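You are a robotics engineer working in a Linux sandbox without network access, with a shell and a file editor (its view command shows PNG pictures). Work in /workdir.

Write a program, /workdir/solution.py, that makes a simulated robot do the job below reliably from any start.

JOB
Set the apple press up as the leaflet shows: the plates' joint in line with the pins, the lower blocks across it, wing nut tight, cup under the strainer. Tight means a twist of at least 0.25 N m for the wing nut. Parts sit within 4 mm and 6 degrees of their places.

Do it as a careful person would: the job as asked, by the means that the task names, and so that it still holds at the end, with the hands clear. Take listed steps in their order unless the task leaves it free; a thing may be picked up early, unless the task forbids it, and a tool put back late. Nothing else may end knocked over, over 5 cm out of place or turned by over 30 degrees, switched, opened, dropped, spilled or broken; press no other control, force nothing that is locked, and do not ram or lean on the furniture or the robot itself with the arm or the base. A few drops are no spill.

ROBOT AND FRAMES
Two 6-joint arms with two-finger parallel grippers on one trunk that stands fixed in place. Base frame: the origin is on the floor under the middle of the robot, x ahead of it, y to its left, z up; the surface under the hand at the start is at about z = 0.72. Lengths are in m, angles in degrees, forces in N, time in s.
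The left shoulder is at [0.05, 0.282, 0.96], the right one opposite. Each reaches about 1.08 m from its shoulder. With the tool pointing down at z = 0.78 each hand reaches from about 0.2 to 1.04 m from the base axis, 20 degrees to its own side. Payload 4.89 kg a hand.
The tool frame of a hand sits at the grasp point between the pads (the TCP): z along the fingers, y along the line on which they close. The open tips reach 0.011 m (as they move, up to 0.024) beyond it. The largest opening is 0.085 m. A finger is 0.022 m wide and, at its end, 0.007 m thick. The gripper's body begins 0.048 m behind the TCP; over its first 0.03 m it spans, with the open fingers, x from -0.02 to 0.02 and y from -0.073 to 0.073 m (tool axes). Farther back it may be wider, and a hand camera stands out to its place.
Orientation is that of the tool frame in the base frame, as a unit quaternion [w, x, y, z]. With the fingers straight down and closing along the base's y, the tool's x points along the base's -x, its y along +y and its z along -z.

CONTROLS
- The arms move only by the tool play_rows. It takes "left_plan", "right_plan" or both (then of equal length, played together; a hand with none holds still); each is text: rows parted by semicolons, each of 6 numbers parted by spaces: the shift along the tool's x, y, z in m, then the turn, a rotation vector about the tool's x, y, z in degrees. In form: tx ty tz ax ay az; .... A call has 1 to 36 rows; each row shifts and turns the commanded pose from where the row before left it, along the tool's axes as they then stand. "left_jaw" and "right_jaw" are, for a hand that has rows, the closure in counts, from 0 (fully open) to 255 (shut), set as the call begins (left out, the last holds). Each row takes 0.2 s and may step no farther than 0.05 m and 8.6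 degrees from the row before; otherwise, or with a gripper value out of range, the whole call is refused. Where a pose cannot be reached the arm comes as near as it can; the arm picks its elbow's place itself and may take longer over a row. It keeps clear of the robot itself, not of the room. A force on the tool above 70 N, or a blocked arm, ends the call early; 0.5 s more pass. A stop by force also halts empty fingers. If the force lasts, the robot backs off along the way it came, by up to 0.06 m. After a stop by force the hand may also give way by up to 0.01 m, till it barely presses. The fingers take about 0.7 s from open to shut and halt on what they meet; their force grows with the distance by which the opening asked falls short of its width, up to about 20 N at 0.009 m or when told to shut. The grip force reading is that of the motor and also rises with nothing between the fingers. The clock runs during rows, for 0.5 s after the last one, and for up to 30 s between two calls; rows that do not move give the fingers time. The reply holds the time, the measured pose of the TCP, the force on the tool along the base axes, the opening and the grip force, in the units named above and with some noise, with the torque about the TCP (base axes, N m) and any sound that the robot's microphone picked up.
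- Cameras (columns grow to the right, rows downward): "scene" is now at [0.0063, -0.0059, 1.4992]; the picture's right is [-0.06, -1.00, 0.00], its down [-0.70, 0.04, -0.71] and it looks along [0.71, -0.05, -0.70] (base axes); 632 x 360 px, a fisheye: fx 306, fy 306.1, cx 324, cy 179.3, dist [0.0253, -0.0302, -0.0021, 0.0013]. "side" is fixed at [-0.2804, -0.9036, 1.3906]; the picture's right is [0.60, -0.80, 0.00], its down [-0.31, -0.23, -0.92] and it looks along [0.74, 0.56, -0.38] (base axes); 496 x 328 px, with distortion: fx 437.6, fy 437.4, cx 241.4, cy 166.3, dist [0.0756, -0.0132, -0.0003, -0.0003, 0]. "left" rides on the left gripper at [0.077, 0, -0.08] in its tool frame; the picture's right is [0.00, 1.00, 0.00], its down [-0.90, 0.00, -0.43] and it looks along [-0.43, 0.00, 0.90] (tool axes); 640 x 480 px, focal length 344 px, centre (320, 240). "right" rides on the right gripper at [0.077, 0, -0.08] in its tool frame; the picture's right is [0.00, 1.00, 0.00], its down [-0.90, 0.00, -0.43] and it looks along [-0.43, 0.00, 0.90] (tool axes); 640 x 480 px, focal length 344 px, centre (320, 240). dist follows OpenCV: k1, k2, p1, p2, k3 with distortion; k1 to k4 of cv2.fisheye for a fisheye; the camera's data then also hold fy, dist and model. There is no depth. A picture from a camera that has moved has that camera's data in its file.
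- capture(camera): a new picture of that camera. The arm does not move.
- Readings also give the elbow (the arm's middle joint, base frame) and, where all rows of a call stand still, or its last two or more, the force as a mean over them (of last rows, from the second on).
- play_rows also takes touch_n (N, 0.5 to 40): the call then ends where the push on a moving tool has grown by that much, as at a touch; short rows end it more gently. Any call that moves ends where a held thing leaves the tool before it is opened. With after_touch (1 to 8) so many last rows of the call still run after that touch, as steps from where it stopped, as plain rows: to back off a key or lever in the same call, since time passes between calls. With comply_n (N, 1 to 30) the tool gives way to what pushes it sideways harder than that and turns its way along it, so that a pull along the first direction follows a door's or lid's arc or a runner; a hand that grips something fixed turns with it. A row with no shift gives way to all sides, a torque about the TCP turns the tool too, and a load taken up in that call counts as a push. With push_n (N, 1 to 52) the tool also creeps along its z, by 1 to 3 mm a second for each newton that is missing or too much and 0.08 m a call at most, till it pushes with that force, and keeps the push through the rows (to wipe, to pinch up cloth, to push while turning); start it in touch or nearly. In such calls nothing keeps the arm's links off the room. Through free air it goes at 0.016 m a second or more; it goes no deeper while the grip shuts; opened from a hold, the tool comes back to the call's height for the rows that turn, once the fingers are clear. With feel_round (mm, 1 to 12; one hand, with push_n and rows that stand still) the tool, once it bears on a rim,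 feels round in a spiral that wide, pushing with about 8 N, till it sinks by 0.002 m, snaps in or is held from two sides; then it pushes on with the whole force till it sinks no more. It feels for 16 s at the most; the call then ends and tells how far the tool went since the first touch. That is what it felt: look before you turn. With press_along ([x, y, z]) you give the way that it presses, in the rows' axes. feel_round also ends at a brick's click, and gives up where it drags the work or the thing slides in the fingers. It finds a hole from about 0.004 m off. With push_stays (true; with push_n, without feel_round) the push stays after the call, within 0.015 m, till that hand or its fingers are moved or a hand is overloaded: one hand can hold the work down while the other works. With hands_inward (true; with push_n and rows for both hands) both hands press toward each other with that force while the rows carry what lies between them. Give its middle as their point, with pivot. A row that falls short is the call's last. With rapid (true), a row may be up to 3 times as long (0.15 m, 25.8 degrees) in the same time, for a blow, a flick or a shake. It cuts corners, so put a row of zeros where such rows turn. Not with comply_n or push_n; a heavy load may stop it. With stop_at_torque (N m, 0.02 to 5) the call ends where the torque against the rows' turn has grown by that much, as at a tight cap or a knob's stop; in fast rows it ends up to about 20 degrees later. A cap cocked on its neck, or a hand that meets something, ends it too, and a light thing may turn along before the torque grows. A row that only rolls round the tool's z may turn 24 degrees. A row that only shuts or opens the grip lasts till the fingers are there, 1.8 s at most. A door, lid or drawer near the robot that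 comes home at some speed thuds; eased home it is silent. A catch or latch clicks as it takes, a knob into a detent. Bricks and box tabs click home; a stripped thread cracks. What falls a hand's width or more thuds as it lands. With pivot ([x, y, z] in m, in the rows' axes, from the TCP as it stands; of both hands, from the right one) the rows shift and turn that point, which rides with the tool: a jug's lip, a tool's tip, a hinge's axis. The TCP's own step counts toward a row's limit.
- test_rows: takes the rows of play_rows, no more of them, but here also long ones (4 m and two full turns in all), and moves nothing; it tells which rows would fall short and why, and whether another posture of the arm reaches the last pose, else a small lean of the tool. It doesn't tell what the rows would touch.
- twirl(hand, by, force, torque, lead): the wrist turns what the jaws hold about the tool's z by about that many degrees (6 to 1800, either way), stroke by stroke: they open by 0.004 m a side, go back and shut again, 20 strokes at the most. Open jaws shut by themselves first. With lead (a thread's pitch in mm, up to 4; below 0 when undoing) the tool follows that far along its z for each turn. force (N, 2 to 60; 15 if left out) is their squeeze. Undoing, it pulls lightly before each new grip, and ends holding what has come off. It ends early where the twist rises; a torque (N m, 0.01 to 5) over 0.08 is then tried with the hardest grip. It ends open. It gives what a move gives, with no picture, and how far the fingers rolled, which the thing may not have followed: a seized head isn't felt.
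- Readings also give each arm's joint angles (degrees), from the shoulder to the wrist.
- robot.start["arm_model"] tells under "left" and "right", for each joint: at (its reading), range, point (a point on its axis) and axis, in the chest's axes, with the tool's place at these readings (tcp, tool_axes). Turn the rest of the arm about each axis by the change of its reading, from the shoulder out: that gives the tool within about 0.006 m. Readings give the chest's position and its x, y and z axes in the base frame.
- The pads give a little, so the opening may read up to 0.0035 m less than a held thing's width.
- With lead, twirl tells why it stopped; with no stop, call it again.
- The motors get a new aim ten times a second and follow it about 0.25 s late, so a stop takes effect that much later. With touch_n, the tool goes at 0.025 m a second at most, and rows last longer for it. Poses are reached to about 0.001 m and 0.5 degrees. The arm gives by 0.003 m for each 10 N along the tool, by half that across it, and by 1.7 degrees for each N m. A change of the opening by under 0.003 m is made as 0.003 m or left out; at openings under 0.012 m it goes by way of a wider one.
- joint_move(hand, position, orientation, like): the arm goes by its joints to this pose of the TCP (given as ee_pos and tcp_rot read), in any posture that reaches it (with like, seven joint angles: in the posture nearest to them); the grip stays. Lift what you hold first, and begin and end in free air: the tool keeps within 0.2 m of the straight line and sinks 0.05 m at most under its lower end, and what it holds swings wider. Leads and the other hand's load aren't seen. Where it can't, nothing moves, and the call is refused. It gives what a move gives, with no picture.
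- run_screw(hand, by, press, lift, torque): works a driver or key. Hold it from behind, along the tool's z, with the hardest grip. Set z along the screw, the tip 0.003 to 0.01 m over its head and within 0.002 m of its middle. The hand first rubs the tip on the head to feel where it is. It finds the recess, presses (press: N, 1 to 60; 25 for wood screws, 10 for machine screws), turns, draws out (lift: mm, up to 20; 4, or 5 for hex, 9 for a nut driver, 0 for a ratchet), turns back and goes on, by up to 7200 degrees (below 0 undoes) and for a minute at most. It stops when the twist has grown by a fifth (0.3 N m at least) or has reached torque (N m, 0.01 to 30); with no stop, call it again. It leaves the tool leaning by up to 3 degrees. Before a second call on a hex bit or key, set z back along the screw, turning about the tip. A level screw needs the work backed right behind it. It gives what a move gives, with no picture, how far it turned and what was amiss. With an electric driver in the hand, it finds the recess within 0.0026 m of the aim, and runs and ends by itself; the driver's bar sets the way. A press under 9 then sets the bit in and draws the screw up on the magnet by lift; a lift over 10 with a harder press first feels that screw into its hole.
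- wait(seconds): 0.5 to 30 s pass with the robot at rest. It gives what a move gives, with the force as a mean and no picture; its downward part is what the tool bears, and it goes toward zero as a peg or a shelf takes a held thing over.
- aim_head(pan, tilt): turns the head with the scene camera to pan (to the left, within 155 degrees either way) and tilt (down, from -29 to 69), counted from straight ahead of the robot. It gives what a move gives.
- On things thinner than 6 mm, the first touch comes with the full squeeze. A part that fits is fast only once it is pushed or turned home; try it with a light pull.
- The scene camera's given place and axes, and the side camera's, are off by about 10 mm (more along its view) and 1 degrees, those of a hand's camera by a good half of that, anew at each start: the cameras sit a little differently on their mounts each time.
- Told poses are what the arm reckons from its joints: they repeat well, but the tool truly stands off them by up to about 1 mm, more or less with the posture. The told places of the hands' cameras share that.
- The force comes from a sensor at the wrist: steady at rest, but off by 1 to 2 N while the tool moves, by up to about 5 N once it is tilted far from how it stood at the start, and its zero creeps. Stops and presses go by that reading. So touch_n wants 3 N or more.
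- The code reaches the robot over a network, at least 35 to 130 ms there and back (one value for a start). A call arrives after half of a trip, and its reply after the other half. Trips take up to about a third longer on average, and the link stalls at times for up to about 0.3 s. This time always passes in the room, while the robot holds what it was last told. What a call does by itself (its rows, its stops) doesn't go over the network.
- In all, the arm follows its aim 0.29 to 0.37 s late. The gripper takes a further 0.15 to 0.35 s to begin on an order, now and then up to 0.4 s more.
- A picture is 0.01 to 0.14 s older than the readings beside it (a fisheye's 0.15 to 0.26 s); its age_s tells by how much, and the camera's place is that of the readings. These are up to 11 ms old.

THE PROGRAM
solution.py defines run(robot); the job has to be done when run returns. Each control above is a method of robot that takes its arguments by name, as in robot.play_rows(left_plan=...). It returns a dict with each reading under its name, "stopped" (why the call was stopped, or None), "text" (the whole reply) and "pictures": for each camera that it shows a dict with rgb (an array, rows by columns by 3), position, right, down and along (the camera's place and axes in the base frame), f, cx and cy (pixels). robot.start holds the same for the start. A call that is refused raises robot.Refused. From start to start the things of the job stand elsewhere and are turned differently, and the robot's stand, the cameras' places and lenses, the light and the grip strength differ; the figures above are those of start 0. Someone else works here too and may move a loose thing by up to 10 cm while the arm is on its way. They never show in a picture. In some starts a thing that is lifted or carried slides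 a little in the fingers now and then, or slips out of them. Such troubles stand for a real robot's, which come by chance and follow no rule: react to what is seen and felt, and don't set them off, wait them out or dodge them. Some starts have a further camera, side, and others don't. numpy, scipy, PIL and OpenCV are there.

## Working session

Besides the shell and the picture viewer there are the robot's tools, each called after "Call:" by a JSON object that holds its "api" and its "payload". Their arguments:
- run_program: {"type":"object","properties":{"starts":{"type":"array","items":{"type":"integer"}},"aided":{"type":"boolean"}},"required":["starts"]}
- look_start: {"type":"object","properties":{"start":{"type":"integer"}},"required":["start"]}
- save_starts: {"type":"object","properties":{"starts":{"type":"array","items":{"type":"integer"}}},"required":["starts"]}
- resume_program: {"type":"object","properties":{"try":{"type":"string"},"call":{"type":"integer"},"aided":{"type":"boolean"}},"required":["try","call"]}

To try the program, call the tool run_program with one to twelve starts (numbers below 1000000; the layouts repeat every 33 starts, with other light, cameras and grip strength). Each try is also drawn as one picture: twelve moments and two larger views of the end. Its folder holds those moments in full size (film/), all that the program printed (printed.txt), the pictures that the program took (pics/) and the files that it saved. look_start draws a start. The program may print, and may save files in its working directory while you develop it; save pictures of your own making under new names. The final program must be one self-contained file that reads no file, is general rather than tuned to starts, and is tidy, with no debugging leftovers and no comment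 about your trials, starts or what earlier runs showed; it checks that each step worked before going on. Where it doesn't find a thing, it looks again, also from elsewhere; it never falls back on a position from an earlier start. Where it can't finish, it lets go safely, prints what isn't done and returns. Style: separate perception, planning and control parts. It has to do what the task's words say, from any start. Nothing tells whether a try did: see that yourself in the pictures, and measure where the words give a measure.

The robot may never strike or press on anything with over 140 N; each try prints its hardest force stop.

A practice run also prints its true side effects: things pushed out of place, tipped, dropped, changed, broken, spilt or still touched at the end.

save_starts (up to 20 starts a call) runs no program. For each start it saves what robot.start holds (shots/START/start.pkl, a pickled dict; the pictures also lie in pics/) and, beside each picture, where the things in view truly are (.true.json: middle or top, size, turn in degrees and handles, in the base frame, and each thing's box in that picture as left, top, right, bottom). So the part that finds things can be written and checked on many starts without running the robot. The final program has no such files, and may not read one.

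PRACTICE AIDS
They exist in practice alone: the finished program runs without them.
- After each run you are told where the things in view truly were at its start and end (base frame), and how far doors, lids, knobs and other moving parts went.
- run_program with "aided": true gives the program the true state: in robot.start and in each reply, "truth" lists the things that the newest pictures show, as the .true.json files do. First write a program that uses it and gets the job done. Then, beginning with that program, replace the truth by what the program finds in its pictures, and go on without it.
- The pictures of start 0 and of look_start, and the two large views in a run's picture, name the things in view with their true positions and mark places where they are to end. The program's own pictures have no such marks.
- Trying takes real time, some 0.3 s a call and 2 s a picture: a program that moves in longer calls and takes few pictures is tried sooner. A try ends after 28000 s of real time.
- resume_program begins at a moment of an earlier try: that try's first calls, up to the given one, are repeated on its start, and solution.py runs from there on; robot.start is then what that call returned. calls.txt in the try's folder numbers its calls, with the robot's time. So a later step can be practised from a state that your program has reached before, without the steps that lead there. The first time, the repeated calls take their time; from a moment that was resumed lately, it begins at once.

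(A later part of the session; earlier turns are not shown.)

```bash
cd /workdir; cat src/a_geometry.py src/b_models.py
```

```text
"""Sets up the apple press with two arms.

Sections: geometry, models of the things, perception, planning, control, the job.
Lengths are in metres, angles in degrees, poses are 4x4 matrices in the base frame.
"""
import itertools
from contextlib import suppress
from dataclasses import dataclass, field, replace
from functools import cache, cached_property

import cv2
import numpy as np
from scipy.ndimage import distance_transform_edt
from scipy.spatial.transform import Rotation

# =============================================================================
# Geometry
# =============================================================================


def turn(vector):
    """The rotation matrix of a rotation vector in degrees."""
    return cv2.Rodrigues(np.radians(np.asarray(vector, float)))[0]


def turn_of(matrix):
    """The rotation vector, in degrees, of a rotation matrix or a pose."""
    return Rotation.from_matrix(matrix[:3, :3]).as_rotvec(degrees=True)


def pose(place=(0, 0, 0), rotation=(0, 0, 0)):
    """A pose from a place and a rotation matrix or rotation vector."""
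    result = np.eye(4)
    result[:3, :3] = rotation if np.ndim(rotation) == 2 else turn(rotation)
    result[:3, 3] = place
    return result


def upright(x=0.0, y=0.0, z=0.0, yaw=0.0):
    return pose((x, y, z), (0, 0, yaw))


def inverse(a):
    return pose(-a[:3, :3].T @ a[:3, 3], a[:3, :3].T)


def carry(a, points):
    """Points of frame a, told in the frame in which a is given."""
    return np.asarray(points, float) @ a[:3, :3].T + a[:3, 3]


def shifted(a, x=0.0, y=0.0, z=0.0):
    """Pose a, moved along the base axes."""
    return pose(a[:3, 3] + (x, y, z), a[:3, :3])


def at_height(a, z):
    return shifted(a, z=z - a[2, 3])


def yaw_of(a):
    return float(np.degrees(np.arctan2(a[1, 0], a[0, 0])))


def lean_of(a):
    """The angle between the z axis of a pose and the vertical."""
    return float(np.degrees(np.arccos(np.clip(a[2, 2], -1, 1))))


def wrapped(angle, period=360.0):
    return (angle + period / 2) % period - period / 2


def heading(angle):
    return np.stack([np.cos(np.radians(angle)), np.sin(np.radians(angle))], -1)


def bearing(vector):
    return np.degrees(np.arctan2(vector[..., 1], vector[..., 0]))


def length(vector):
    return float(np.linalg.norm(vector))


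def unit(vectors):
    return vectors / np.maximum(np.linalg.norm(vectors, axis=-1, keepdims=True), 1e-12)


def apart(a, b):
    """The level distance between two poses."""
    return length(a[:2, 3] - b[:2, 3])


def blend(a, b, share):
    return pose(a[:3, 3] + share * (b[:3, 3] - a[:3, 3]),
                a[:3, :3] @ turn(share * turn_of(inverse(a) @ b)))


def line_edge(a, b, spacing):
    """Sample points and tangents of a straight edge."""
    a, b = np.asarray(a, float), np.asarray(b, float)
    count = max(1, round(length(b - a) / spacing))
    shares = (np.arange(count)[:, None] + 0.5) / count
    return a + shares * (b - a), np.tile(unit(b - a), (count, 1))


def circle_edge(at, radius, z, spacing):
    count = max(16, round(2 * np.pi * radius / spacing))
    angle = np.arange(count) * 2 * np.pi / count
    cos, sin, zero = np.cos(angle), np.sin(angle), np.zeros(count)
    return np.c_[at[0] + radius * cos, at[1] + radius * sin, zero + z], np.c_[-sin, cos, zero]


def slab_span(start, step, low, high):
    """Where rays are between two values of one coordinate."""
    step = np.where(np.abs(step) < 1e-9, 1e-9, step)
    a, b = (low - start) / step, (high - start) / step
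    return np.minimum(a, b), np.maximum(a, b)


def circle_span(start, rays, radius):
    """Where rays are inside an endless upright cylinder."""
    a = np.maximum(rays[:, 0] ** 2 + rays[:, 1] ** 2, 1e-12)
    b = rays[:, :2] @ start
    square = b * b - a * (start @ start - radius ** 2)
    root = np.sqrt(np.maximum(square, 0))
    return np.where(square > 0, (-b - root) / a, np.inf), np.where(square > 0, (root - b) / a, -np.inf)


def polygon_span(start, rays, corners):
    """Where rays are inside an endless upright prism on a convex, anticlockwise polygon."""
    sides = np.roll(corners, -1, 0) - corners
    normals = np.c_[sides[:, 1], -sides[:, 0]]
    rate = rays[:, :2] @ normals.T
    rate = np.where(np.abs(rate) < 1e-14, 1e-14, rate)
    reach = ((corners - start) * normals).sum(1) / rate
    return np.where(rate < 0, reach, -np.inf).max(1), np.where(rate > 0, reach, np.inf).min(1)


def first_hit(outer, slab, hollow=None):
    enter, leave = np.maximum(outer[0], slab[0]), np.minimum(outer[1], slab[1])
    if hollow is not None:
        enter = np.where((enter >= hollow[0]) & (enter <= hollow[1]), hollow[1], enter)
    return np.where((enter < leave) & (enter > 0), enter, np.inf)


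def extruded_distance(level, z, low, high):
    rise = np.maximum(low - z, z - high)
    return np.hypot(np.maximum(level, 0), np.maximum(rise, 0)) + np.minimum(np.maximum(level, rise), 0)


class Round:
    """An upright cylinder, with a bore if hole is given. A spacing of 0 hides its edges from fits.

    Only a roomy bore counts as free space.
    """

    def __init__(self, paint, radius, low, high, hole=0.0, at=(0, 0), spacing=0.003, roomy=False):
        self.paint, self.radius, self.low, self.high, self.hole = paint, radius, low, high, hole
        self.at, self.spacing, self.roomy = np.array(at, float), spacing, roomy
        self.hull = self.at + radius * heading(np.arange(0, 360, 22.5))
        self.rims = [circle_edge(at, r, z, spacing) for r in (radius, hole) for z in (high, low)
                     if r and spacing and (z == high or high - low > 0.001)]

    def edges(self, eye):
        toward = eye[:2] - self.at
        if not self.spacing or self.high - self.low < 0.004 or length(toward) <= self.radius:
            return self.rims
        spread = np.degrees(np.arccos(self.radius / length(toward)))
        flanks = [self.at + self.radius * heading(bearing(toward) + s * spread) for s in (1, -1)]
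        return self.rims + [line_edge((*p, self.low), (*p, self.high), self.spacing) for p in flanks]

    def hit(self, eye, rays):
        start = eye[:2] - self.at
        return first_hit(circle_span(start, rays, self.radius - 5e-5),
                         slab_span(eye[2], rays[:, 2], self.low, self.high),
                         circle_span(start, rays, self.hole) if self.hole else None)

    def distance(self, points):
        out = np.hypot(points[:, 0] - self.at[0], points[:, 1] - self.at[1])
        level = np.maximum(out - self.radius, self.hole - out) if self.roomy else out - self.radius
        return extruded_distance(level, points[:, 2], self.low, self.high)


class Prism:
    """An upright prism on an anticlockwise polygon; notch is a convex cut out of its hull."""

    def __init__(self, paint, corners, low, high, notch=None, spacing=0.003):
        self.paint, self.low, self.high = paint, low, high
        self.corners = np.array(corners, float)
        self.hull = self.corners[cv2.convexHull(self.corners.astype(np.float32), returnPoints=False)[:, 0]]
        self.notch = None if notch is None else np.array(notch, float)
        self.rims = []
        if spacing:
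            before, after = np.roll(self.corners, 1, 0), np.roll(self.corners, -1, 0)
            for a, b, c in zip(before, self.corners, after):
                self.rims += [line_edge((*b, z), (*c, z), spacing) for z in (high, low)]
                if unit(b - a) @ unit(c - b) < 0.7:
                    self.rims.append(line_edge((*b, low), (*b, high), spacing))

    def edges(self, eye):
        return self.rims

    def hit(self, eye, rays):
        return first_hit(polygon_span(eye[:2], rays, self.hull),
                         slab_span(eye[2], rays[:, 2], self.low, self.high),
                         None if self.notch is None else polygon_span(eye[:2], rays, self.notch))

    def distance(self, points):
        sides = np.roll(self.hull, -1, 0) - self.hull
        normals = unit(np.c_[sides[:, 1], -sides[:, 0]])
        level = (points[:, :2] @ normals.T - (self.hull * normals).sum(1)).max(1)
        return extruded_distance(level, points[:, 2], self.low, self.high)


def rectangle(x0, x1, y0, y1):
    return [(x0, y0), (x1, y0), (x1, y1), (x0, y1)]


def box(paint, x, y, z, spacing=0.003):
    return Prism(paint, rectangle(*x, *y), *z, spacing=spacing)


def corners_of(shape):
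    """Points on the upper and lower rims of all solids of a shape."""
    return np.vstack([np.c_[solid.hull, np.full(len(solid.hull), z)] for solid in shape for z in (solid.low, solid.high)])


def outline_of(shape):
    """The corners of a shape, and points along its straight edges."""
    edges = [points[::3] for solid in shape if isinstance(solid, Prism) for points, _ in solid.rims]
    return np.vstack([corners_of(shape), *edges])


def middle_of(shape):
    corners = corners_of(shape)
    return (corners.min(0) + corners.max(0)) / 2


def distance_to(body, points):
    shape, at = body
    local = carry(inverse(at), points)
    return np.min([solid.distance(local) for solid in shape], axis=0)


def lattice(*axes):
    return np.array(list(itertools.product(*axes)), float)


# =============================================================================
# Models of the things, each in its own frame with z = 0 at its foot
# =============================================================================

PAINTS = {  # colours as shares of the table's; None where they cannot be foretold
    "table": (1.0, 1.0, 1.0), "red": (0.67, 0.22, 0.2), "iron": (0.17, 0.17, 0.18),
    "oak": (0.67, 0.49, 0.33), "stave": (0.67, 0.49, 0.33), "beech": (0.78, 0.61, 0.39), "walnut": (0.42, 0.3, 0.22),
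    "green": (0.42, 0.58, 0.46), "pulp": (0.72, 0.54, 0.26),
    "ink": (0.3, 0.22, 0.15), "pad": (0.55, 0.56, 0.62), "rubber": (0.2, 0.2, 0.2),
    "brass": None, "steel": None, "mesh": None, "enamel": None, "paper": None, "print": None, "unknown": None,
}

LUG_OFFSET, RING_OFFSET, SCREW_TOP, THREAD_PITCH = 0.086, 0.143, 0.2485, 0.002
BOARD = [box("stave", (-0.110, 0.200), (-0.105, 0.105), (0, 0.010), 0.006),
         Round("ink", 0.0328, 0.010, 0.0105, 0.0312, (RING_OFFSET, 0), 0.005)]
FRAME = [
    *[Round("red", 0.009, 0.010, 0.087, at=0.096 * heading(a), spacing=0) for a in (60, 180, 300)],
    Round("red", 0.104, 0.0885, 0.1015, 0.100, spacing=0.006),
    Round("red", 0.101, 0.0865, 0.0905, spacing=0),
    box("red", (0.100, 0.120), (-0.013, 0.013), (0.0765, 0.0985), 0),
    Round("red", 0.024, 0.0755, 0.0805, 0.018, (RING_OFFSET, 0)),
    Round("stave", 0.0754, 0.0905, 0.1645, 0.067, spacing=0, roomy=True),
    Round("iron", 0.077, 0.1445, 0.1565, 0.0754, spacing=0.006, roomy=True),
    Round("iron", 0.077, 0.1055, 0.1175, 0.0754, spacing=0.006),
    Round("pulp", 0.067, 0.0905, 0.145, spacing=0),
    Round("steel", 0.0078, 0.145, 0.2435, spacing=0.004),
    Round("steel", 0.005, 0.2435, SCREW_TOP, spacing=0),
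    *[Round("iron", 0.0073, z, z + 0.012, 0.004, (s * LUG_OFFSET, 0), 0.002) for s in (1, -1) for z in (0.1055, 0.1445)],
]
PRESS = BOARD + FRAME  # on the screw's axis, x toward the ring

STAND = [Prism("paper", [(-0.097, 0), (0.097, 0), (0.06, 0.268), (0.057, 0.268)], -0.216, 0.216, spacing=0)]
DRAWINGS = [box("print", (x0 / 1000, x1 / 1000), (y0 / 1000, y1 / 1000), (0, 0.002), 0) for x0, x1, y0, y1 in (
    (-195, -115, 200, 255), (-85, -20, 200, 240), (15, 80, 200, 245), (120, 190, 190, 240),
    (-185, -120, 100, 150), (-85, -20, 100, 145), (20, 85, 100, 130), (125, 185, 100, 145),
    (-203, -125, 10, 70), (-100, -35, 15, 65), (20, 85, 20, 75), (108, 200, 15, 77))]


def leaflet_bodies(at):
    """The leaflet on its stand: x along its lower edge, y away from the reader."""
    return [(STAND, at @ pose(rotation=np.array([[0, 0, 1.0], [1, 0, 0], [0, 1, 0]]))),
            (DRAWINGS, at @ pose((0, -0.097, 0), (60, 0, 0)))]


KNOB_OFFSET = 0.038
HALF_DISC = [0.064 * heading(a) for a in np.linspace(0.9, 179.1, 25)]
SHAPES = {
    "pin": [Round("brass", 0.0069, 0.0517, 0.0656, spacing=0.0015), Round("steel", 0.003, 0.0012, 0.0515, spacing=0.002)],
    "holder": [box("walnut", (-0.045, 0.045), (-0.020, 0.020), (0, 0.034))],
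    "plate": [Prism("beech", [*HALF_DISC, (-0.010, 0.001), (-0.010, 0.010), (0.010, 0.010), (0.010, 0.001)],
                    0, 0.014, rectangle(-0.010, 0.010, -0.010, 0.010)),
              Round("walnut", 0.007, 0.014, 0.0316, at=(0, KNOB_OFFSET), spacing=0.002)],
    "block": [box("oak", (-0.0447, 0.0447), (-0.0107, 0.0107), (0, 0.0217))],
    "disc": [Round("iron", 0.045, 0, 0.006, 0.009), Round("iron", 0.019, 0.006, 0.018, 0.009, spacing=0.002)],
    "washer": [Round("brass", 0.017, 0, 0.0089, 0.0088, spacing=0.0015)],
    "nut": [Round("red", 0.016, 0, 0.024, 0.0075, spacing=0.002),
            box("red", (0.015, 0.0395), (-0.004, 0.004), (0.0085, 0.029), 0.002),
            box("red", (-0.0395, -0.015), (-0.004, 0.004), (0.0085, 0.029), 0.002)],
    "strainer": [Round("mesh", 0.0165, 0.02, 0.0208, spacing=0.002), Round("steel", 0.0215, 0.0122, 0.021, 0.0165),
                 Round("steel", 0.0135, 0, 0.02, spacing=0.004)],
    "cup": [Round("green", 0.0273, 0.0474, 0.0483, 0.0256, spacing=0.002),
            Round("enamel", 0.0266, 0.02, 0.0474, 0.0256, spacing=0),
            Round("enamel", 0.0251, 0.0023, 0.02, 0.0245), Round("enamel", 0.0235, 0, 0.003, spacing=0)],
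}
COUNTS = {"holder": 1, "plate": 2, "block": 4, "disc": 1, "nut": 1, "cup": 1, "washer": 1, "pin": 2, "strainer": 1}
PERIODS = {"holder": 180, "plate": 360, "block": 180, "nut": 180}  # the turn after which a thing looks the same


WIDEST = 0.085  # the largest opening of a hand


def tip_reach(gap):
    """How far the finger tips stand out beyond the TCP at an opening."""
    return float(np.sqrt(0.05715 ** 2 - (gap / 2 - 0.0051) ** 2) - 0.0322)


PAD_FACE = [(-0.011, -0.0375), (0.011, -0.0375), (0.011, -0.003), (0.009, 0), (-0.009, 0), (-0.011, -0.003)]
PAD = [Prism("rubber", PAD_FACE, 0, 0.0015, spacing=0.002), Prism("pad", PAD_FACE, 0.0015, 0.007, spacing=0.002)]
FINGER_BACK = [box("unknown", (-0.008, 0.008), (-0.040, -0.004), (0.007, 0.017), 0),
               box("unknown", (-0.016, 0.016), (-0.070, -0.036), (0.003, 0.022), 0),
               box("unknown", (-0.022, 0.022), (-0.110, -0.046), (0.018, 0.060), 0),
               box("unknown", (-0.022, 0.022), (-0.110, -0.060), (-0.012, 0.018), 0)]


def finger_poses(tool, gap):
    """The frames of both fingers: at the tip, y along the finger, z outward from the pad's face."""
    return [tool @ pose((0, s * (gap / 2 + 0.0003), tip_reach(gap)), np.array([[-s, 0, 0], [0, 0, s], [0, 1, 0]], float))
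            for s in (1, -1)]


def finger_bodies(tool, gap):
    return [(shape, at) for at in finger_poses(tool, gap) for shape in (PAD, FINGER_BACK)]
```

```bash
cd /workdir; cat src/c_edges.py src/d_search.py
```

```text
# =============================================================================
# Perception: fitting models to the edges in a picture
# =============================================================================

CAMERA_IN_TOOL = pose((0.077, 0, -0.08), np.array([[0, -0.90229, -0.43113], [1, 0, 0], [0, -0.43113, 0.90229]]))
PAINT_NAMES = list(PAINTS)
PAINT_COLOURS = np.array([PAINTS[name] or (np.nan,) * 3 for name in PAINT_NAMES])
UNKNOWN = PAINT_NAMES.index("unknown")


def mount_pose(values):
    """A camera's offset from its told place, from millimetres and degrees."""
    return pose(np.asarray(values[:3]) / 1000, values[3:6])


@dataclass
class Lens:
    """What has been learnt about a camera."""
    mount: np.ndarray = field(default_factory=lambda: np.eye(4))  # its offset from its told place
    drift: np.ndarray = field(default_factory=lambda: np.eye(4))  # takes its arm's reckoning to that of the other arm
    white: np.ndarray = None  # the table's colour in its pictures


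class View:
    """A picture with its camera. gap is the opening of the hand that carries the camera, if one does."""

    def __init__(self, picture, lens, gap=None):
        self.lens, self.gap = lens, gap
        axes = Rotation.from_matrix(np.c_[picture["right"], picture["down"], picture["along"]]).as_matrix()
        self.given = pose(picture["position"], axes)
        self.focal, self.middle = picture["f"], np.array([picture["cx"], picture["cy"]]) - 0.5
        self.rgb = picture["rgb"]
        if picture.get("model") == "fisheye":
            fisheye = self.matrix
            self.middle = np.array([450.0, 250.0])
            self.rgb = cv2.fisheye.undistortImage(self.rgb, fisheye, np.array(picture["dist"]), Knew=self.matrix,
                                                  new_size=(900, 500))
        self.size = np.array(self.rgb.shape[1::-1])

    @property
    def told(self):
        return self.lens.drift @ self.given

    @property
    def tool(self):
        return self.told @ inverse(CAMERA_IN_TOOL)

    @property
    def camera(self):
        return self.told @ self.lens.mount

    @property
    def matrix(self):
        return np.array([[self.focal, 0, self.middle[0]], [0, self.focal, self.middle[1]], [0, 0, 1.0]])

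    @property
    def image(self):
        """The colours as shares of the table's."""
        white = table_colour(self.rgb) if self.lens.white is None else self.lens.white
        return cv2.GaussianBlur(self.rgb.astype(np.float32), (0, 0), 0.6) / white.astype(np.float32)

    def pixels(self, points):
        """Pixels of points that are given in the camera's frame."""
        return self.focal * points[..., :2] / np.maximum(points[..., 2:], 1e-3) + self.middle

    def rays(self, pixels, camera):
        flat = (pixels - self.middle) / self.focal
        return unit(np.c_[flat, np.ones(len(flat))]) @ camera[:3, :3].T

    def fingers(self):
        return [] if self.gap is None else finger_bodies(self.tool, self.gap)

    def clear(self, bodies):
        """A mask of the picture: 1 away from its border, the fingers and the bodies."""
        columns, rows = self.size // 4
        pixels = np.stack(np.meshgrid(np.arange(columns), np.arange(rows)), -1).reshape(-1, 2) * 4 + 1.5
        depth, _ = cast(self.camera[:3, 3], self.rays(pixels, self.camera), [*self.fingers(), *bodies])
        free = np.isinf(depth).reshape(rows, columns) & self.rgb[:4 * rows:4, :4 * columns:4].any(2)
        free = cv2.erode(free.astype(np.float32), np.ones((3, 3)), borderValue=0)
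        return cv2.resize(free, tuple(map(int, self.size)))


def table_colour(rgb):
    """The commonest light colour of a picture."""
    pixels = rgb[::4, ::4].reshape(-1, 3).astype(float)
    lightness = pixels.min(1)
    return np.median(pixels[lightness >= np.percentile(lightness, 70)], axis=0)


def cast(eye, rays, bodies):
    """Distance and paint of what rays meet first among bodies, each a shape and a pose."""
    depth, paint = np.full(len(rays), np.inf), np.zeros(len(rays), int)
    for shape, at in bodies:
        local_eye, local_rays = carry(inverse(at), eye), rays @ at[:3, :3]
        for solid in shape:
            reach = solid.hit(local_eye, local_rays)
            nearer = reach < depth
            depth[nearer], paint[nearer] = reach[nearer], PAINT_NAMES.index(solid.paint)
    return depth, paint


def sample(image, pixels):
    pixels = pixels.astype(np.float32)
    return cv2.remap(image, pixels[..., 0], pixels[..., 1], cv2.INTER_LINEAR, borderMode=cv2.BORDER_REPLICATE)


class Trace:
    """The visible edge points of one body in one view, and the steps in colour found across them."""

    def __init__(self, view, image, camera, body, bodies, span):
        shape, at = body
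        eye = camera[:3, 3]
        edges = [(*edge, k, j) for k, solid in enumerate(shape)
                 for j, edge in enumerate(solid.edges(carry(inverse(at), eye)))]
        points, tangents = (np.vstack([edge[i] for edge in edges]) for i in (0, 1))
        source = np.vstack([np.tile(edge[2:], (len(edge[0]), 1)) for edge in edges])
        seen = carry(inverse(camera) @ at, points)
        pixels = view.pixels(seen)
        along = view.pixels(carry(inverse(camera) @ at, points + 0.001 * tangents)) - pixels
        rays = carry(at, points) - eye
        reach = np.linalg.norm(rays, axis=1)
        keep = (seen[:, 2] > 0.03) & (pixels > 4).all(1) & (pixels < view.size - 5).all(1)
        keep &= np.linalg.norm(along, axis=1) * reach > 0.0002 * view.focal
        keep[keep] = cast(eye, unit(rays[keep]), bodies)[0] > reach[keep] - 0.0008
        along = unit(along[keep])
        normals = np.c_[-along[:, 1], along[:, 0]]
        ahead, behind = (cast(eye, view.rays(pixels[keep] + s * normals, camera), bodies)[1] for s in (0.8, -0.8))
        clear = (ahead != UNKNOWN) & (behind != UNKNOWN)
        keep[keep] = clear
        self.view, self.points, self.source, self.pixels = view, points[keep], source[keep], pixels[keep]
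        self.normals = normals[clear]
        self.contrast = (PAINT_COLOURS[ahead] - PAINT_COLOURS[behind])[clear]
        self.outline = (ahead != behind)[clear]
        self.offsets = np.arange(-span - 1, span + 1.01, 0.5)
        self.steps = self.strengths = np.zeros((len(self.points), 1))
        if len(self.points):
            self.search(image, along[clear])

    def search(self, image, along):
        """Notes place and strength of every step in colour of the expected kind across each point."""
        grid = self.pixels[:, None] + self.offsets[None, :, None] * self.normals[:, None]
        profile = sum(sample(image, grid + s * along[:, None]) for s in (-1.2, 0, 1.2)) / 3
        light = np.clip(profile.mean(2).max(1), 0.5, 1)
        slope = (profile[:, 2:] - profile[:, :-2]) / light[:, None, None]
        known = np.nan_to_num(np.linalg.norm(self.contrast, axis=1)) > 0.2
        signed = np.einsum("nsc,nc->ns", slope, unit(np.nan_to_num(self.contrast)))
        response = np.where(known[:, None], signed, np.linalg.norm(slope, axis=2))
        left, mid, right = response[:, :-2], response[:, 1:-1], response[:, 2:]
        peak = (mid > left) & (mid >= right) & (mid > 0.015)
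        self.steps = self.offsets[2:-2] + 0.25 * (left - right) / np.minimum(left - 2 * mid + right, -1e-9) * peak
        strength = np.where(peak, mid, 0)
        self.strengths = strength ** 2 / (strength ** 2 + 0.07 ** 2) * np.where(self.outline, 1, 0.5)[:, None]

    def moved(self, body_in_camera):
        """How far each point has moved across its edge, in pixels."""
        return ((self.view.pixels(carry(body_in_camera, self.points)) - self.pixels) * self.normals).sum(1)

    def matches(self, moved, width):
        """The likeliest step for each point, and its weight."""
        likely = self.strengths * np.exp(-0.5 * ((self.steps - moved[:, None]) / width) ** 2)
        best = likely.argmax(1)[:, None]
        return np.take_along_axis(self.steps, best, 1)[:, 0], np.take_along_axis(likely, best, 1)[:, 0]


@dataclass
class Fit:
    values: np.ndarray
    support: float  # how much of the visible outline lies on edges of the picture, 0 to 1
    points: int  # how many outline points were visible
    traces: list


def fit_edges(views, stage, start, spread, spans, context=()):
    """Finds the values for which stage(values, view), a camera pose and bodies, agrees best with the views.

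    spread tells how far each value may lie from start; spans are the search widths in pixels, round by round.
    """
    start, spread = np.array(start, float), np.array(spread, float)
    values, images = start.copy(), [view.image for view in views]

    def motions(trial):
        staged = [stage(trial, view) for view in views]
        placed = [inverse(camera) @ at for camera, bodies in staged for _, at in bodies]
        return [trace.moved(at) for trace, at in zip(traces, placed)]

    def matched(moved, width):
        pairs = [trace.matches(part, width) for trace, part in zip(traces, moved)]
        return (np.concatenate(column) for column in zip(*pairs))

    for span in spans:
        traces = []
        for view, image in zip(views, images):
            camera, bodies = stage(values, view)
            others = [body for body in view.fingers() if not any(body[0] is shape for shape, _ in bodies)]
            traces += [Trace(view, image, camera, body, [*bodies, *context, *others], span) for body in bodies]
        cuts = np.cumsum([len(trace.points) for trace in traces])[:-1]
        slopes = np.array([np.concatenate(motions(values + 0.01 * step)) / 0.01 for step in np.diag(spread)]).T
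        change = np.zeros(len(values))
        for width in np.geomspace(span / 2, max(span / 5, 0.7), 8):
            targets, weights = matched(np.split(slopes @ change, cuts), width)
            weighted = slopes.T * weights / max(1.5, width ** 2)
            change = np.linalg.solve(weighted @ slopes + np.eye(len(values)),
                                     weighted @ targets - (values - start) / spread)
        values = values + change * spread
    _, weights = matched(motions(values), 1.2)
    outline = np.concatenate([trace.outline for trace in traces])
    return Fit(values, float(weights[outline].sum() / max(outline.sum(), 1)), int(outline.sum()), traces)


# =============================================================================
# Perception: searching pictures for things
# =============================================================================


def band(values, low, high, soft):
    return np.clip(np.minimum(values - low, high - values) / soft + 0.5, 0, 1)


def cue(paint, image):
    """How well the colours of an image agree with a paint, from 0 to 1."""
    red, green, blue = (image[..., k] + 0.01 for k in range(3))
    warm, yellow, light = (red - green) / (red + green), (green - blue) / (green + blue), (red + green + blue) / 3
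    if paint == "red":
        return band(warm, 0.25, 2, 0.08)
    if paint == "brass":
        return band(yellow, 0.32, 2, 0.1) * band(warm, -0.05, 0.27, 0.06)
    if paint == "iron":
        return band(light, -1, 0.3, 0.1) * band(warm, -0.12, 0.1, 0.06)
    if paint == "green":
        return band(warm, -1, -0.022, 0.03)
    if paint == "mesh":
        return band(light, 0.2, 0.8, 0.15) * band(warm, -0.06, 0.06, 0.04) * band(yellow, -0.15, 0.08, 0.05)
    if paint == "print":
        return band(np.minimum(green, blue), -1, 0.68, 0.35)
    wood = band(warm, 0.055, 0.26, 0.04) * band(yellow, 0.07, 0.38, 0.06)
    return wood * (band(light, -1, 0.46, 0.15) if paint == "walnut" else band(light, 0.24, 2, 0.15))


def oriented_edges(image, soft):
    """Two maps of the edges in an image: the cosine and sine of twice their direction, times their strength."""
    across, along = (cv2.Sobel(image, cv2.CV_32F, *way, scale=0.125).reshape(*image.shape[:2], -1)
                     for way in ((1, 0), (0, 1)))
    xx, yy, xy = (across ** 2).mean(2), (along ** 2).mean(2), (across * along).mean(2)
    return (xx - yy) / (xx + yy + soft ** 2), 2 * xy / (xx + yy + soft ** 2)


class Area:
    """A level grid in a frame: x runs along its columns, y along its rows."""

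    def __init__(self, frame, low, high, cell):
        self.cell, self.frame = cell, frame @ pose((*low, 0))
        self.size = tuple(int(n) + 1 for n in np.round(np.subtract(high, low) / cell))

    @classmethod
    def around(cls, frame, reach, cell):
        return cls(frame, (-reach, -reach), (reach, reach), cell)

    def points(self):
        columns, rows = np.meshgrid(*map(np.arange, self.size))
        return carry(self.frame, self.cell * np.c_[columns.ravel(), rows.ravel(), np.zeros(rows.size)])


def top_of(bodies, points):
    """Height and paint of bodies as seen from straight above some points; the height is NaN beside them."""
    eye = points.mean(0) + (0, 0, 100)
    rays = unit(points - eye)
    depth, paint = cast(eye, rays, bodies)
    return np.where(np.isfinite(depth), eye[2] + np.minimum(depth, 200) * rays[:, 2], np.nan), paint


class Pattern:
    """What a thing looks like from above: weighted marks for its paints and edges, on level layers."""

    def __init__(self, bodies, paints, reach, cell, layer, edge_share=0.5, surround=0.8):
        self.cell, self.layers = cell, []
        area = Area.around(np.eye(4), reach, cell)
        height, paint = (values.reshape(area.size) for values in top_of(bodies, area.points()))
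        points = area.points()[:, :2].reshape(*area.size, 2)
        nearest = height[tuple(distance_transform_edt(np.isnan(height), return_indices=True)[1])]
        for name in paints:
            shown = (paint == PAINT_NAMES.index(name)).astype(np.float32)
            weights = shown - surround * cv2.GaussianBlur(shown, (0, 0), 4)
            weights *= (1 - edge_share) / len(paints) / weights[weights > 0].sum()
            self.add(name, points, weights, nearest, layer)
        if edge_share:
            relief = np.nan_to_num(height).astype(np.float32)
            cosine, sine = oriented_edges(np.minimum(relief, 0.004) + 0.1 * relief, 0.0005)
            weights = cosine + 1j * sine
            self.add("edge", points, weights * edge_share / np.abs(weights).sum(), cv2.dilate(relief, np.ones((3, 3))), layer)

    def add(self, name, points, weights, heights, layer):
        used = np.abs(weights) > 0.03 * np.abs(weights).max()
        levels = np.round(heights / layer)
        for level in np.unique(levels[used]):
            here = used & (levels == level)
            if np.abs(weights[here]).sum() > 0.02 * np.abs(weights).sum():
                self.layers.append((name, round(float(heights[here].mean()) / 0.003) * 0.003, points[here], weights[here]))

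    def kernel(self, points, weights, yaw):
        half = int(np.ceil(np.linalg.norm(points, axis=1).max() / self.cell))
        cells = np.round(points @ turn((0, 0, yaw))[:2, :2].T / self.cell).astype(int) + half
        kernel = np.zeros((2 * half + 1,) * 2, np.float32)
        np.add.at(kernel, (cells[:, 1], cells[:, 0]), weights)
        return kernel


class Mosaic:
    """Views laid together on level planes, without their fingers and the hiding bodies."""

    def __init__(self, views, area, hiding=()):
        self.area, self.planes, self.cues = area, {}, {}
        self.views = [(view, np.dstack([view.image, view.clear(hiding)])) for view in views]

    def plane(self, height):
        """The colours at a height over the area, and where any view shows them."""
        if height not in self.planes:
            area, total = self.area, 0
            grid = np.array([[area.cell, 0, 0], [0, area.cell, 0], [0, 0, height], [0, 0, 1]])
            xs, ys = (np.arange(n, dtype=np.float32) for n in area.size)
            for view, layers in self.views:
                warp = view.matrix @ (inverse(view.camera) @ area.frame)[:3] @ grid
                laid = cv2.warpPerspective(layers, warp, area.size, flags=cv2.INTER_LINEAR | cv2.WARP_INVERSE_MAP)
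                ahead = np.add.outer(warp[2, 1] * ys, warp[2, 0] * xs) > -warp[2, 2]
                x, y, z = map(float, carry(inverse(area.frame), view.camera[:3, 3]))
                squared = np.add.outer((area.cell * ys - y) ** 2, (area.cell * xs - x) ** 2) + (height - z) ** 2
                weight = cv2.blur(laid[..., 3], (7, 7)) * laid[..., 3] ** 2 * ahead / squared ** 4
                laid[..., 3] = 1
                total = total + laid * weight[..., None]
            self.planes[height] = total[..., :3] / np.maximum(total[..., 3:], 1e-12), total[..., 3] > 1e-6
        return self.planes[height]

    def cue(self, name, height):
        if (name, height) not in self.cues:
            image, seen = self.plane(height)
            inner = cv2.erode(seen.astype(np.float32), np.ones((3, 3)))
            maps = oriented_edges(image, 0.025) if name == "edge" else [cue(name, image)]
            self.cues[name, height] = [one * inner for one in maps]
        return self.cues[name, height]

    def sweep(self, pattern, yaws, count, spacing):
        """The best few places for a pattern, as scores and poses on the area."""
        scores = np.zeros((len(yaws), *self.area.size[::-1]), np.float32)
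        for score, yaw in zip(scores, yaws):
            for name, height, points, weights in pattern.layers:
                turned = weights * np.exp(2j * np.radians(yaw)) if name == "edge" else weights
                for values, part in zip(self.cue(name, height), (turned.real, turned.imag)):
                    score += cv2.filter2D(values, -1, pattern.kernel(points, part, yaw), borderType=cv2.BORDER_CONSTANT)
        best, found = scores.max(0), []
        for _ in range(count):
            _, score, _, (column, row) = cv2.minMaxLoc(best)
            yaw = yaws[scores[:, row, column].argmax()]
            found.append((score, self.area.frame @ upright(self.area.cell * column, self.area.cell * row, 0, yaw)))
            cv2.circle(best, (column, row), int(spacing / self.area.cell), -1, -1)
        return found
```

```bash
cd /workdir; cat src/e_scene.py
```

```text
# =============================================================================
# Perception: what is where
# =============================================================================

TABLE_HEIGHT = 0.72
WORK_LOW, WORK_HIGH = np.array([-0.57, -0.35]), np.array([0.67, 0.42])  # the table top, in the press's frame
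PRESS_SCORE, LEAFLET_SCORE = 0.38, 0.36  # the least scores at which they count as found
RESTS = {  # how each thing can rest on a level surface, and the turn after which it looks the same; the usual way first
    **{kind: [(np.eye(4), PERIODS.get(kind, 0))] for kind in COUNTS},
    "pin": [(pose((0, 0, 0.004)), 0), (pose((-0.035, 0, 0.003), (0, 85, 0)), 360)],
}
SLIDES = [(0, 0, 0), (0, -5, 0), (4, 0, 0), (-4, 0, 0), (0, 0, 5), (0, 0, -5), (0, 0, 14), (0, 0, -14)]  # mm, mm, degrees
SWINGS = [(0, 0, sense * angle) for angle in range(24, 80, 11) for sense in (1, -1)]  # only two views tell these apart
LEANS = [(0, 0, 0), (5, 12, 0), (5, -12, 0), (5, 0, 12), (5, 0, -12)]  # mm up, degrees, degrees
LEDGES = [(0.011, 0.24), (0.145, 0.08), (0.159, 0.08), (0.1645, 0.09), (0.181, 0.06),
          (0.203, 0.06), (0.221, 0.04)]  # the heights at which a thing may lie on the press, and how far from the screw


def nudged(at, values, centre):
    """A pose, shifted by millimetres and turned about a point by degrees."""
    return pose(centre + np.asarray(values[:3]) / 1000, values[3:6]) @ pose(-centre) @ at


@cache
def pattern_of(kind, rest=0):
    if kind == "press":
        return Pattern([(PRESS, np.eye(4))], ["red", "stave"], 0.26, 0.006, 0.03, edge_share=0)
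    if kind == "leaflet":
        return Pattern(leaflet_bodies(np.eye(4)), ["print"], 0.27, 0.008, 0.015, edge_share=0, surround=1.05)
    return Pattern([(SHAPES[kind], RESTS[kind][rest][0])], [SHAPES[kind][0].paint], 0.09, 0.002, 0.008)


def find_press(views, near=None):
    """The score and rough pose of the press: anywhere before the robot, or near a pose."""
    if near is None:
        area, yaws = Area(upright(z=TABLE_HEIGHT), (0, -1.1), (1.4, 1.1), 0.006), np.arange(0, 360, 10)
    else:
        area, yaws = Area.around(near, 0.3, 0.006), np.arange(-10, 11, 2)
    return Mosaic(views, area).sweep(pattern_of("press"), yaws, 1, 0.1)[0]


def find_leaflet(views, press):
    """The score and pose of the leaflet, which stands behind the press."""
    mosaic = Mosaic(views, Area(press, (-0.7, -0.1), (0.8, 0.6), 0.008), [(PRESS, press)])
    return mosaic.sweep(pattern_of("leaflet"), np.arange(-40, 41, 3), 1, 0.1)[0]


def best_shift(view, bodies, context, shifts):
    """Of some shifts of bodies along the camera's axes, the one that lays their outlines best on the picture's edges."""
    image, camera = view.image, view.camera
    traces = [Trace(view, image, camera, body, [*bodies, *context], 1) for body in bodies]
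    points = np.vstack([carry(inverse(camera) @ at, trace.points) for trace, (_, at) in zip(traces, bodies)])
    angles = 2 * np.radians(bearing(np.vstack([trace.normals for trace in traces])))
    edges = cv2.GaussianBlur(np.dstack(oriented_edges(image, 0.02)), (0, 0), 1.3)
    scores = [(sample(edges, view.pixels(points + some[:, None])) * np.c_[np.cos(angles), np.sin(angles)]).sum((1, 2))
              for some in np.array_split(shifts, len(shifts) // 4000 + 1)]
    return shifts[np.concatenate(scores).argmax()]


def pads_of(view):
    return [(PAD, at) for at in finger_poses(view.tool, view.gap)]


def calibrate_by_pads(view):
    """Finds the place of a hand's camera on its mount from its own finger pads."""
    toward = unit(carry(inverse(CAMERA_IN_TOOL), (0, 0, 0)))
    steps = lattice(np.arange(-0.013, 0.0131, 0.0007), np.arange(-0.013, 0.0131, 0.0007), np.arange(-0.027, 0.027, 0.0015))
    view.lens.mount = np.eye(4)
    shift = best_shift(view, pads_of(view), view.fingers(), steps @ np.array([(1, 0, 0), (0, 1, 0), toward]))
    fit = fit_edges([view], lambda values, view: (view.told @ mount_pose(values), pads_of(view)),
                    [*(-1000 * shift), 0, 0, 0], [2, 2, 2, 0.4, 0.4, 0.4], [5, 3, 2])
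    view.lens.mount = mount_pose(fit.values)
    return fit


def calibrate_by_press(views, press):
    """Fits the mount of a hand's camera together with the press. Returns the pose of the press and the fit."""
    lens = views[0].lens

    def placed(values):
        return nudged(press, [*values[6:9], 0, 0, values[9]], press[:3, 3])

    def stage(values, view):
        return view.told @ mount_pose(values), [(PRESS, placed(values)), *pads_of(view)]

    start = [*(1000 * lens.mount[:3, 3]), *turn_of(lens.mount), 0, 0, 0, 0]
    fit = fit_edges(views, stage, start, [1.5, 1.5, 1.5, 0.6, 0.6, 0.6, 8, 8, 3, 3], [14, 8, 4, 2.5])
    lens.mount = mount_pose(fit.values)
    return placed(fit.values), fit


def anchor(view, press, context):
    """Takes out of a view what its arm misreckons in that posture, as far as the press shows it."""
    eye = view.camera[:3, 3]
    fit = fit_edges([view], lambda values, view: (nudged(view.camera, values, eye), [(PRESS, press)]),
                    np.zeros(6), (1, 1, 1, 0.15, 0.15, 0.15), [5, 2.5], context)
    view.lens = replace(view.lens, drift=nudged(view.lens.drift, fit.values, eye))
    return view


def colour_match(view, body, context):
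    """How well a body's colours agree with a view, and how large a share of the body the view shows."""
    shape, at = body
    corners = view.pixels(carry(inverse(view.camera) @ at, corners_of(shape)))
    low, high = corners.min(0), corners.max(0)
    pixels = lattice(*np.linspace(low, high, 28).T)
    eye, rays = view.camera[:3, 3], view.rays(pixels, view.camera)
    depth, paint = cast(eye, rays, [body])
    shown = (depth < cast(eye, rays, [*context, *view.fingers()])[0]) & ((pixels > 0) & (pixels < view.size - 1)).all(1)
    main = shown & (paint == PAINT_NAMES.index(shape[0].paint))
    if main.sum() < 4:
        return 0.0, 0.0
    share = main.sum() / (paint == PAINT_NAMES.index(shape[0].paint)).sum()
    return float(cue(shape[0].paint, sample(view.image, pixels[main][None])).mean()), float(share)


@dataclass
class Sighting:
    at: np.ndarray
    support: float
    colour: float
    bonus: float = 0.0  # for being where it was expected
    moved: bool = False  # it has slid in the fingers

    @property
    def score(self):
        return self.support * self.colour ** 0.5 + self.bonus


def views_of(views, body, context, count=3, share=0.4):
    """The nearest few views that show a good part of a body."""
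    middle = carry(body[1], middle_of(body[0]))
    ahead = [view for view in views if unit(carry(inverse(view.camera), middle))[2] > 0.6]
    ahead.sort(key=lambda view: length(view.camera[:3, 3] - middle))
    return list(itertools.islice((view for view in ahead if colour_match(view, body, context)[1] > share), count))


def sight(views, kind, at, context, spread, spans, frame=np.eye(4), centre=None):
    """Fits a thing near a pose. spread is in millimetres and degrees, along the axes of a frame."""
    shape, local = SHAPES[kind], inverse(frame) @ at
    centre = carry(local, middle_of(shape) if centre is None else centre)
    fit = fit_edges(views, lambda values, view: (view.camera, [(shape, frame @ nudged(local, values, centre))]),
                    np.zeros(6), spread, spans, context)
    at = frame @ nudged(local, fit.values, centre)
    colour = max(colour_match(view, (shape, at), context)[0] for view in views)
    return Sighting(at, fit.support if fit.points >= 12 else 0.0, colour)


def sight_held(views, kind, held, contact, context):
    """Fits a part in the fingers, between which it may have slid or swung. The first view is the holding hand's."""
    at, across = views[0].tool @ held, views[0].tool[:3, 1]
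    ahead = unit(np.cross(across, at[:3, 2]))
    frame = pose(rotation=np.c_[ahead, across, np.cross(ahead, across)])
    swivel, alone = 3 if kind == "plate" else 0.4, len(views) == 1
    context = context if alone else [*context, *views[0].fingers()]
    starts = [frame @ nudged(inverse(frame) @ at, (x, 0, z, 0, swing, 0), carry(inverse(frame) @ at, contact))
              for x, z, swing in SLIDES + ([] if alone else SWINGS)]
    slid = max((sight(views, kind, start, context, (4, 0.3, 4, 0.5, 6, swivel), [16, 9, 5, 2.5], frame, contact)
                for start in starts), key=lambda seen: seen.support)
    give = (0.7, 0.25, 1, 0.3, 0.6, swivel) if alone else (1.5, 0.3, 1.5, 0.5, 3, swivel)
    firm = sight(views, kind, at, context, give, [7, 4, 2.5], frame, contact)
    margin = 0.12 if alone and kind not in ("plate", "block") else 0.03
    return replace(slid, moved=True) if slid.support > firm.support + margin else firm


def sight_resting(views, kind, at, context, may_lean=False):
    """Fits a part that rests near a pose."""
    shifts = lattice(*[np.arange(-0.009, 0.0091, 0.001)] * 2, [0])
    axes = views[0].camera[:3, :3]
    shift = axes @ best_shift(views[0], [(SHAPES[kind], at)], [*context, *views[0].fingers()], shifts @ axes)
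    level = max((sight(views, kind, start, context, (6, 6, 0.4, 0.2, 0.2, 8), [9, 5, 2.5])
                 for start in [at, shifted(at, *shift)][:1 + (length(shift) > 0.002)]), key=lambda seen: seen.support)
    if not may_lean:
        return level
    centre = carry(level.at, middle_of(SHAPES[kind]))
    leaning = max((sight(views, kind, nudged(level.at, (0, 0, *lean, 0), centre), context, (4, 4, 5, 8, 8, 6), [14, 8, 4, 2.5])
                   for lean in LEANS), key=lambda seen: seen.support)
    return leaning if leaning.support > level.support + 0.22 else level


def sight_threaded(views, kind, at, context):
    """Fits a part that a hole or the screw keeps upright and in line: all that can be amiss is its height."""
    return max((sight(views, kind, shifted(at, z=rise), context, (0.8, 0.8, 4, 0.3, 0.3, 6), [9, 5, 2.5])
                for rise in (0, 0.006, 0.012, 0.02)), key=lambda seen: seen.score)


def overlap(a, b):
    """Whether two bodies take up the same room."""
    def inner_points(shape, at):
        return carry(at, np.vstack([0.7 * corners_of([solid]) + 0.3 * middle_of([solid]) for solid in shape]))
    return min(distance_to(a, inner_points(*b)).min(), distance_to(b, inner_points(*a)).min()) < -0.0005


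@dataclass(eq=False)
class Part:
    kind: str
    at: np.ndarray = None  # None while its place is not known, or a hand holds it
    last: np.ndarray = None  # the point at which it was last known to be
    seat: object = None
    fallen: bool = False  # it has left a hand, and may lie on anything
    searches: int = 0  # how often it has been looked for since it was lost
    steady: bool = False  # a search has found it just where it had been lost

    @property
    def body(self):
        return SHAPES[self.kind], self.at

    def distance(self, at):
        """How far a pose is from where the part was last known to be."""
        return 9.0 if self.last is None else length(self.last - at[:3, 3])

    def lose(self, place=None):
        """Forgets the pose of the part; with a place, it has fallen from there."""
        self.last, self.fallen = (self.at[:3, 3], self.fallen) if place is None else (place, True)
        self.at, self.seat, self.searches = None, None, 0


class Scene:
    """What is known of the press, the leaflet and the parts."""

    GOOD, SURE = 0.33, 0.45  # the least scores for a part on the bare table, and anywhere else

    def __init__(self, press):
        self.press, self.leaflet = press, None
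        self.parts = [Part(kind) for kind, count in COUNTS.items() for _ in range(count)]
        self.refuted = []  # the kinds and poses of parts that a hand did not find where they seemed to be

    @property
    def floor(self):
        return self.press[2, 3]

    def fixtures(self):
        return [(PRESS, self.press), *([] if self.leaflet is None else leaflet_bodies(self.leaflet)[:1])]

    def bodies(self, but=None):
        return self.fixtures() + [part.body for part in self.parts if part.at is not None and part is not but]

    def loose(self, kind=None):
        return [part for part in self.parts if part.at is not None and part.seat is None and kind in (None, part.kind)]

    def missing(self, kind=None):
        return [part for part in self.parts if part.at is None and kind in (None, part.kind)]

    def in_view(self, views, point, reach):
        """The loose parts near a point that some views ought to show."""
        return [part for part in self.loose() if length(part.at[:2, 3] - point[:2]) < reach
                and views_of(views, part.body, self.bodies(part), share=0.55)]

    def whole_table(self):
        return Area(self.press, WORK_LOW, WORK_HIGH, 0.002)

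    def table_around(self, point, reach):
        return Area.around(upright(*point[:2], self.floor), reach, 0.002)

    def seeds(self, mosaic, kind):
        """The poses at which a mosaic may show a kind of part."""
        return [at @ rest for index, (rest, period) in enumerate(RESTS[kind])
                for score, at in mosaic.sweep(pattern_of(kind, index), np.arange(0, max(period, 1), 12),
                                              len(self.missing(kind)) + 3, 0.02) if score > 0.15]

    def seeds_on_press(self, views, kind):
        """The poses at which some views may show a kind of part lying on the press."""
        seeds = []
        for height, reach in LEDGES:
            above = [solid for solid in PRESS if solid.high > height + 0.03]
            area = Area.around(shifted(self.press, z=height), reach, 0.002)
            seeds += self.seeds(Mosaic(views, area, [(above, self.press), *self.fixtures()[1:]]), kind)
        return [at for at in seeds if abs(self.air_under(kind, at)) < 0.012]

    def detect(self, views, area, doubted=(), guesses=()):
        """Searches an area of the table for the missing parts, and for some whose places are in doubt.

        guesses are further kinds and poses to try.
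        """
        hints = [(part.kind, part.at) for part in doubted]
        for part in doubted:
            part.lose()
        mosaic = Mosaic(views, area, self.fixtures())
        for kind in filter(self.missing, COUNTS):
            seeds = self.seeds(mosaic, kind) + [at for name, at in guesses if name == kind]
            self.adopt(kind, views, seeds, [at for name, at in hints if name == kind])

    def check_stack(self, views):
        """Takes the topmost blocks off their seats if some views show that they have been knocked aside."""
        stack = [part for part in self.parts if part.seat and part.kind in ("block", "disc")]
        for part in [part for part in stack if all(other.at[2, 3] < part.at[2, 3] + 0.005 for other in stack)]:
            context = self.bodies(part)
            if part.kind == "block" and (showing := views_of(views, part.body, context, share=0.55)):
                seen = sight_resting(showing, part.kind, part.at, context)
                if seen.score < self.GOOD or part.seat.miss(self.press, seen.at) > 0.9:
                    part.lose(part.at[:3, 3])

    def air_under(self, kind, at):
        """How far a part at a pose is from touching anything; below 0 if it reaches into something."""
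        points = carry(at, outline_of(SHAPES[kind]))
        return min(points[:, 2].min() - self.floor, *(distance_to(body, points).min() for body in self.bodies()))

    def taken(self, kind, at):
        """Whether a pose reaches into another part. Standing pins do so with their holder."""
        return any(overlap((SHAPES[kind], at), part.body) for part in self.parts if part.at is not None
                   and ({kind, part.kind} != {"pin", "holder"} or max(lean_of(at), lean_of(part.at)) > 20))

    def believable(self, views, kind, seen):
        if seen.score < self.GOOD or self.taken(kind, seen.at) or not views_of(views, (SHAPES[kind], seen.at), self.bodies()):
            return False
        if any(length(seen.at[2] - shifted(rest, z=self.floor)[2]) < 0.02 and seen.at[2, 3] < self.floor + 0.007
               for rest, _ in RESTS[kind]):
            return True
        return seen.score > self.SURE and abs(self.air_under(kind, seen.at)) < 0.0045

    def adopt(self, kind, views, seeds, hints=()):
        """Takes the seeds that fit best for the missing parts of a kind. Hints are earlier poses: glare cannot refute them."""
        def fitted(at, may_lean):
            showing = [] if self.taken(kind, at) else views_of(views, (SHAPES[kind], at), context)
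            return sight_resting(showing, kind, at, context, may_lean) if showing else Sighting(at, 0.0, 0.0)

        context = self.bodies()
        sightings = [fitted(at, False) for at in [*hints, *seeds]]
        for seen, at in zip(sightings, hints):
            if apart(seen.at, at) < 0.004:
                seen.colour, seen.bonus = max(seen.colour, 0.8), 0.1
        if any(part.fallen for part in self.missing(kind)):
            sightings += [fitted(seen.at, True) for seen in sorted(sightings, key=lambda seen: -seen.score)[:5]]
        for seen in sightings:
            seen.bonus -= 0.08 * sum(name == kind and apart(at, seen.at) < 0.012 for name, at in self.refuted)
        for seen in sorted(sightings, key=lambda seen: 0.2 * (lean_of(seen.at) > 45) - seen.score):
            if self.missing(kind) and self.believable(views, kind, seen):
                part = min(self.missing(kind), key=lambda part: part.distance(seen.at))
                part.at, part.steady = seen.at, part.searches > 0 and part.distance(seen.at) < 0.003
```

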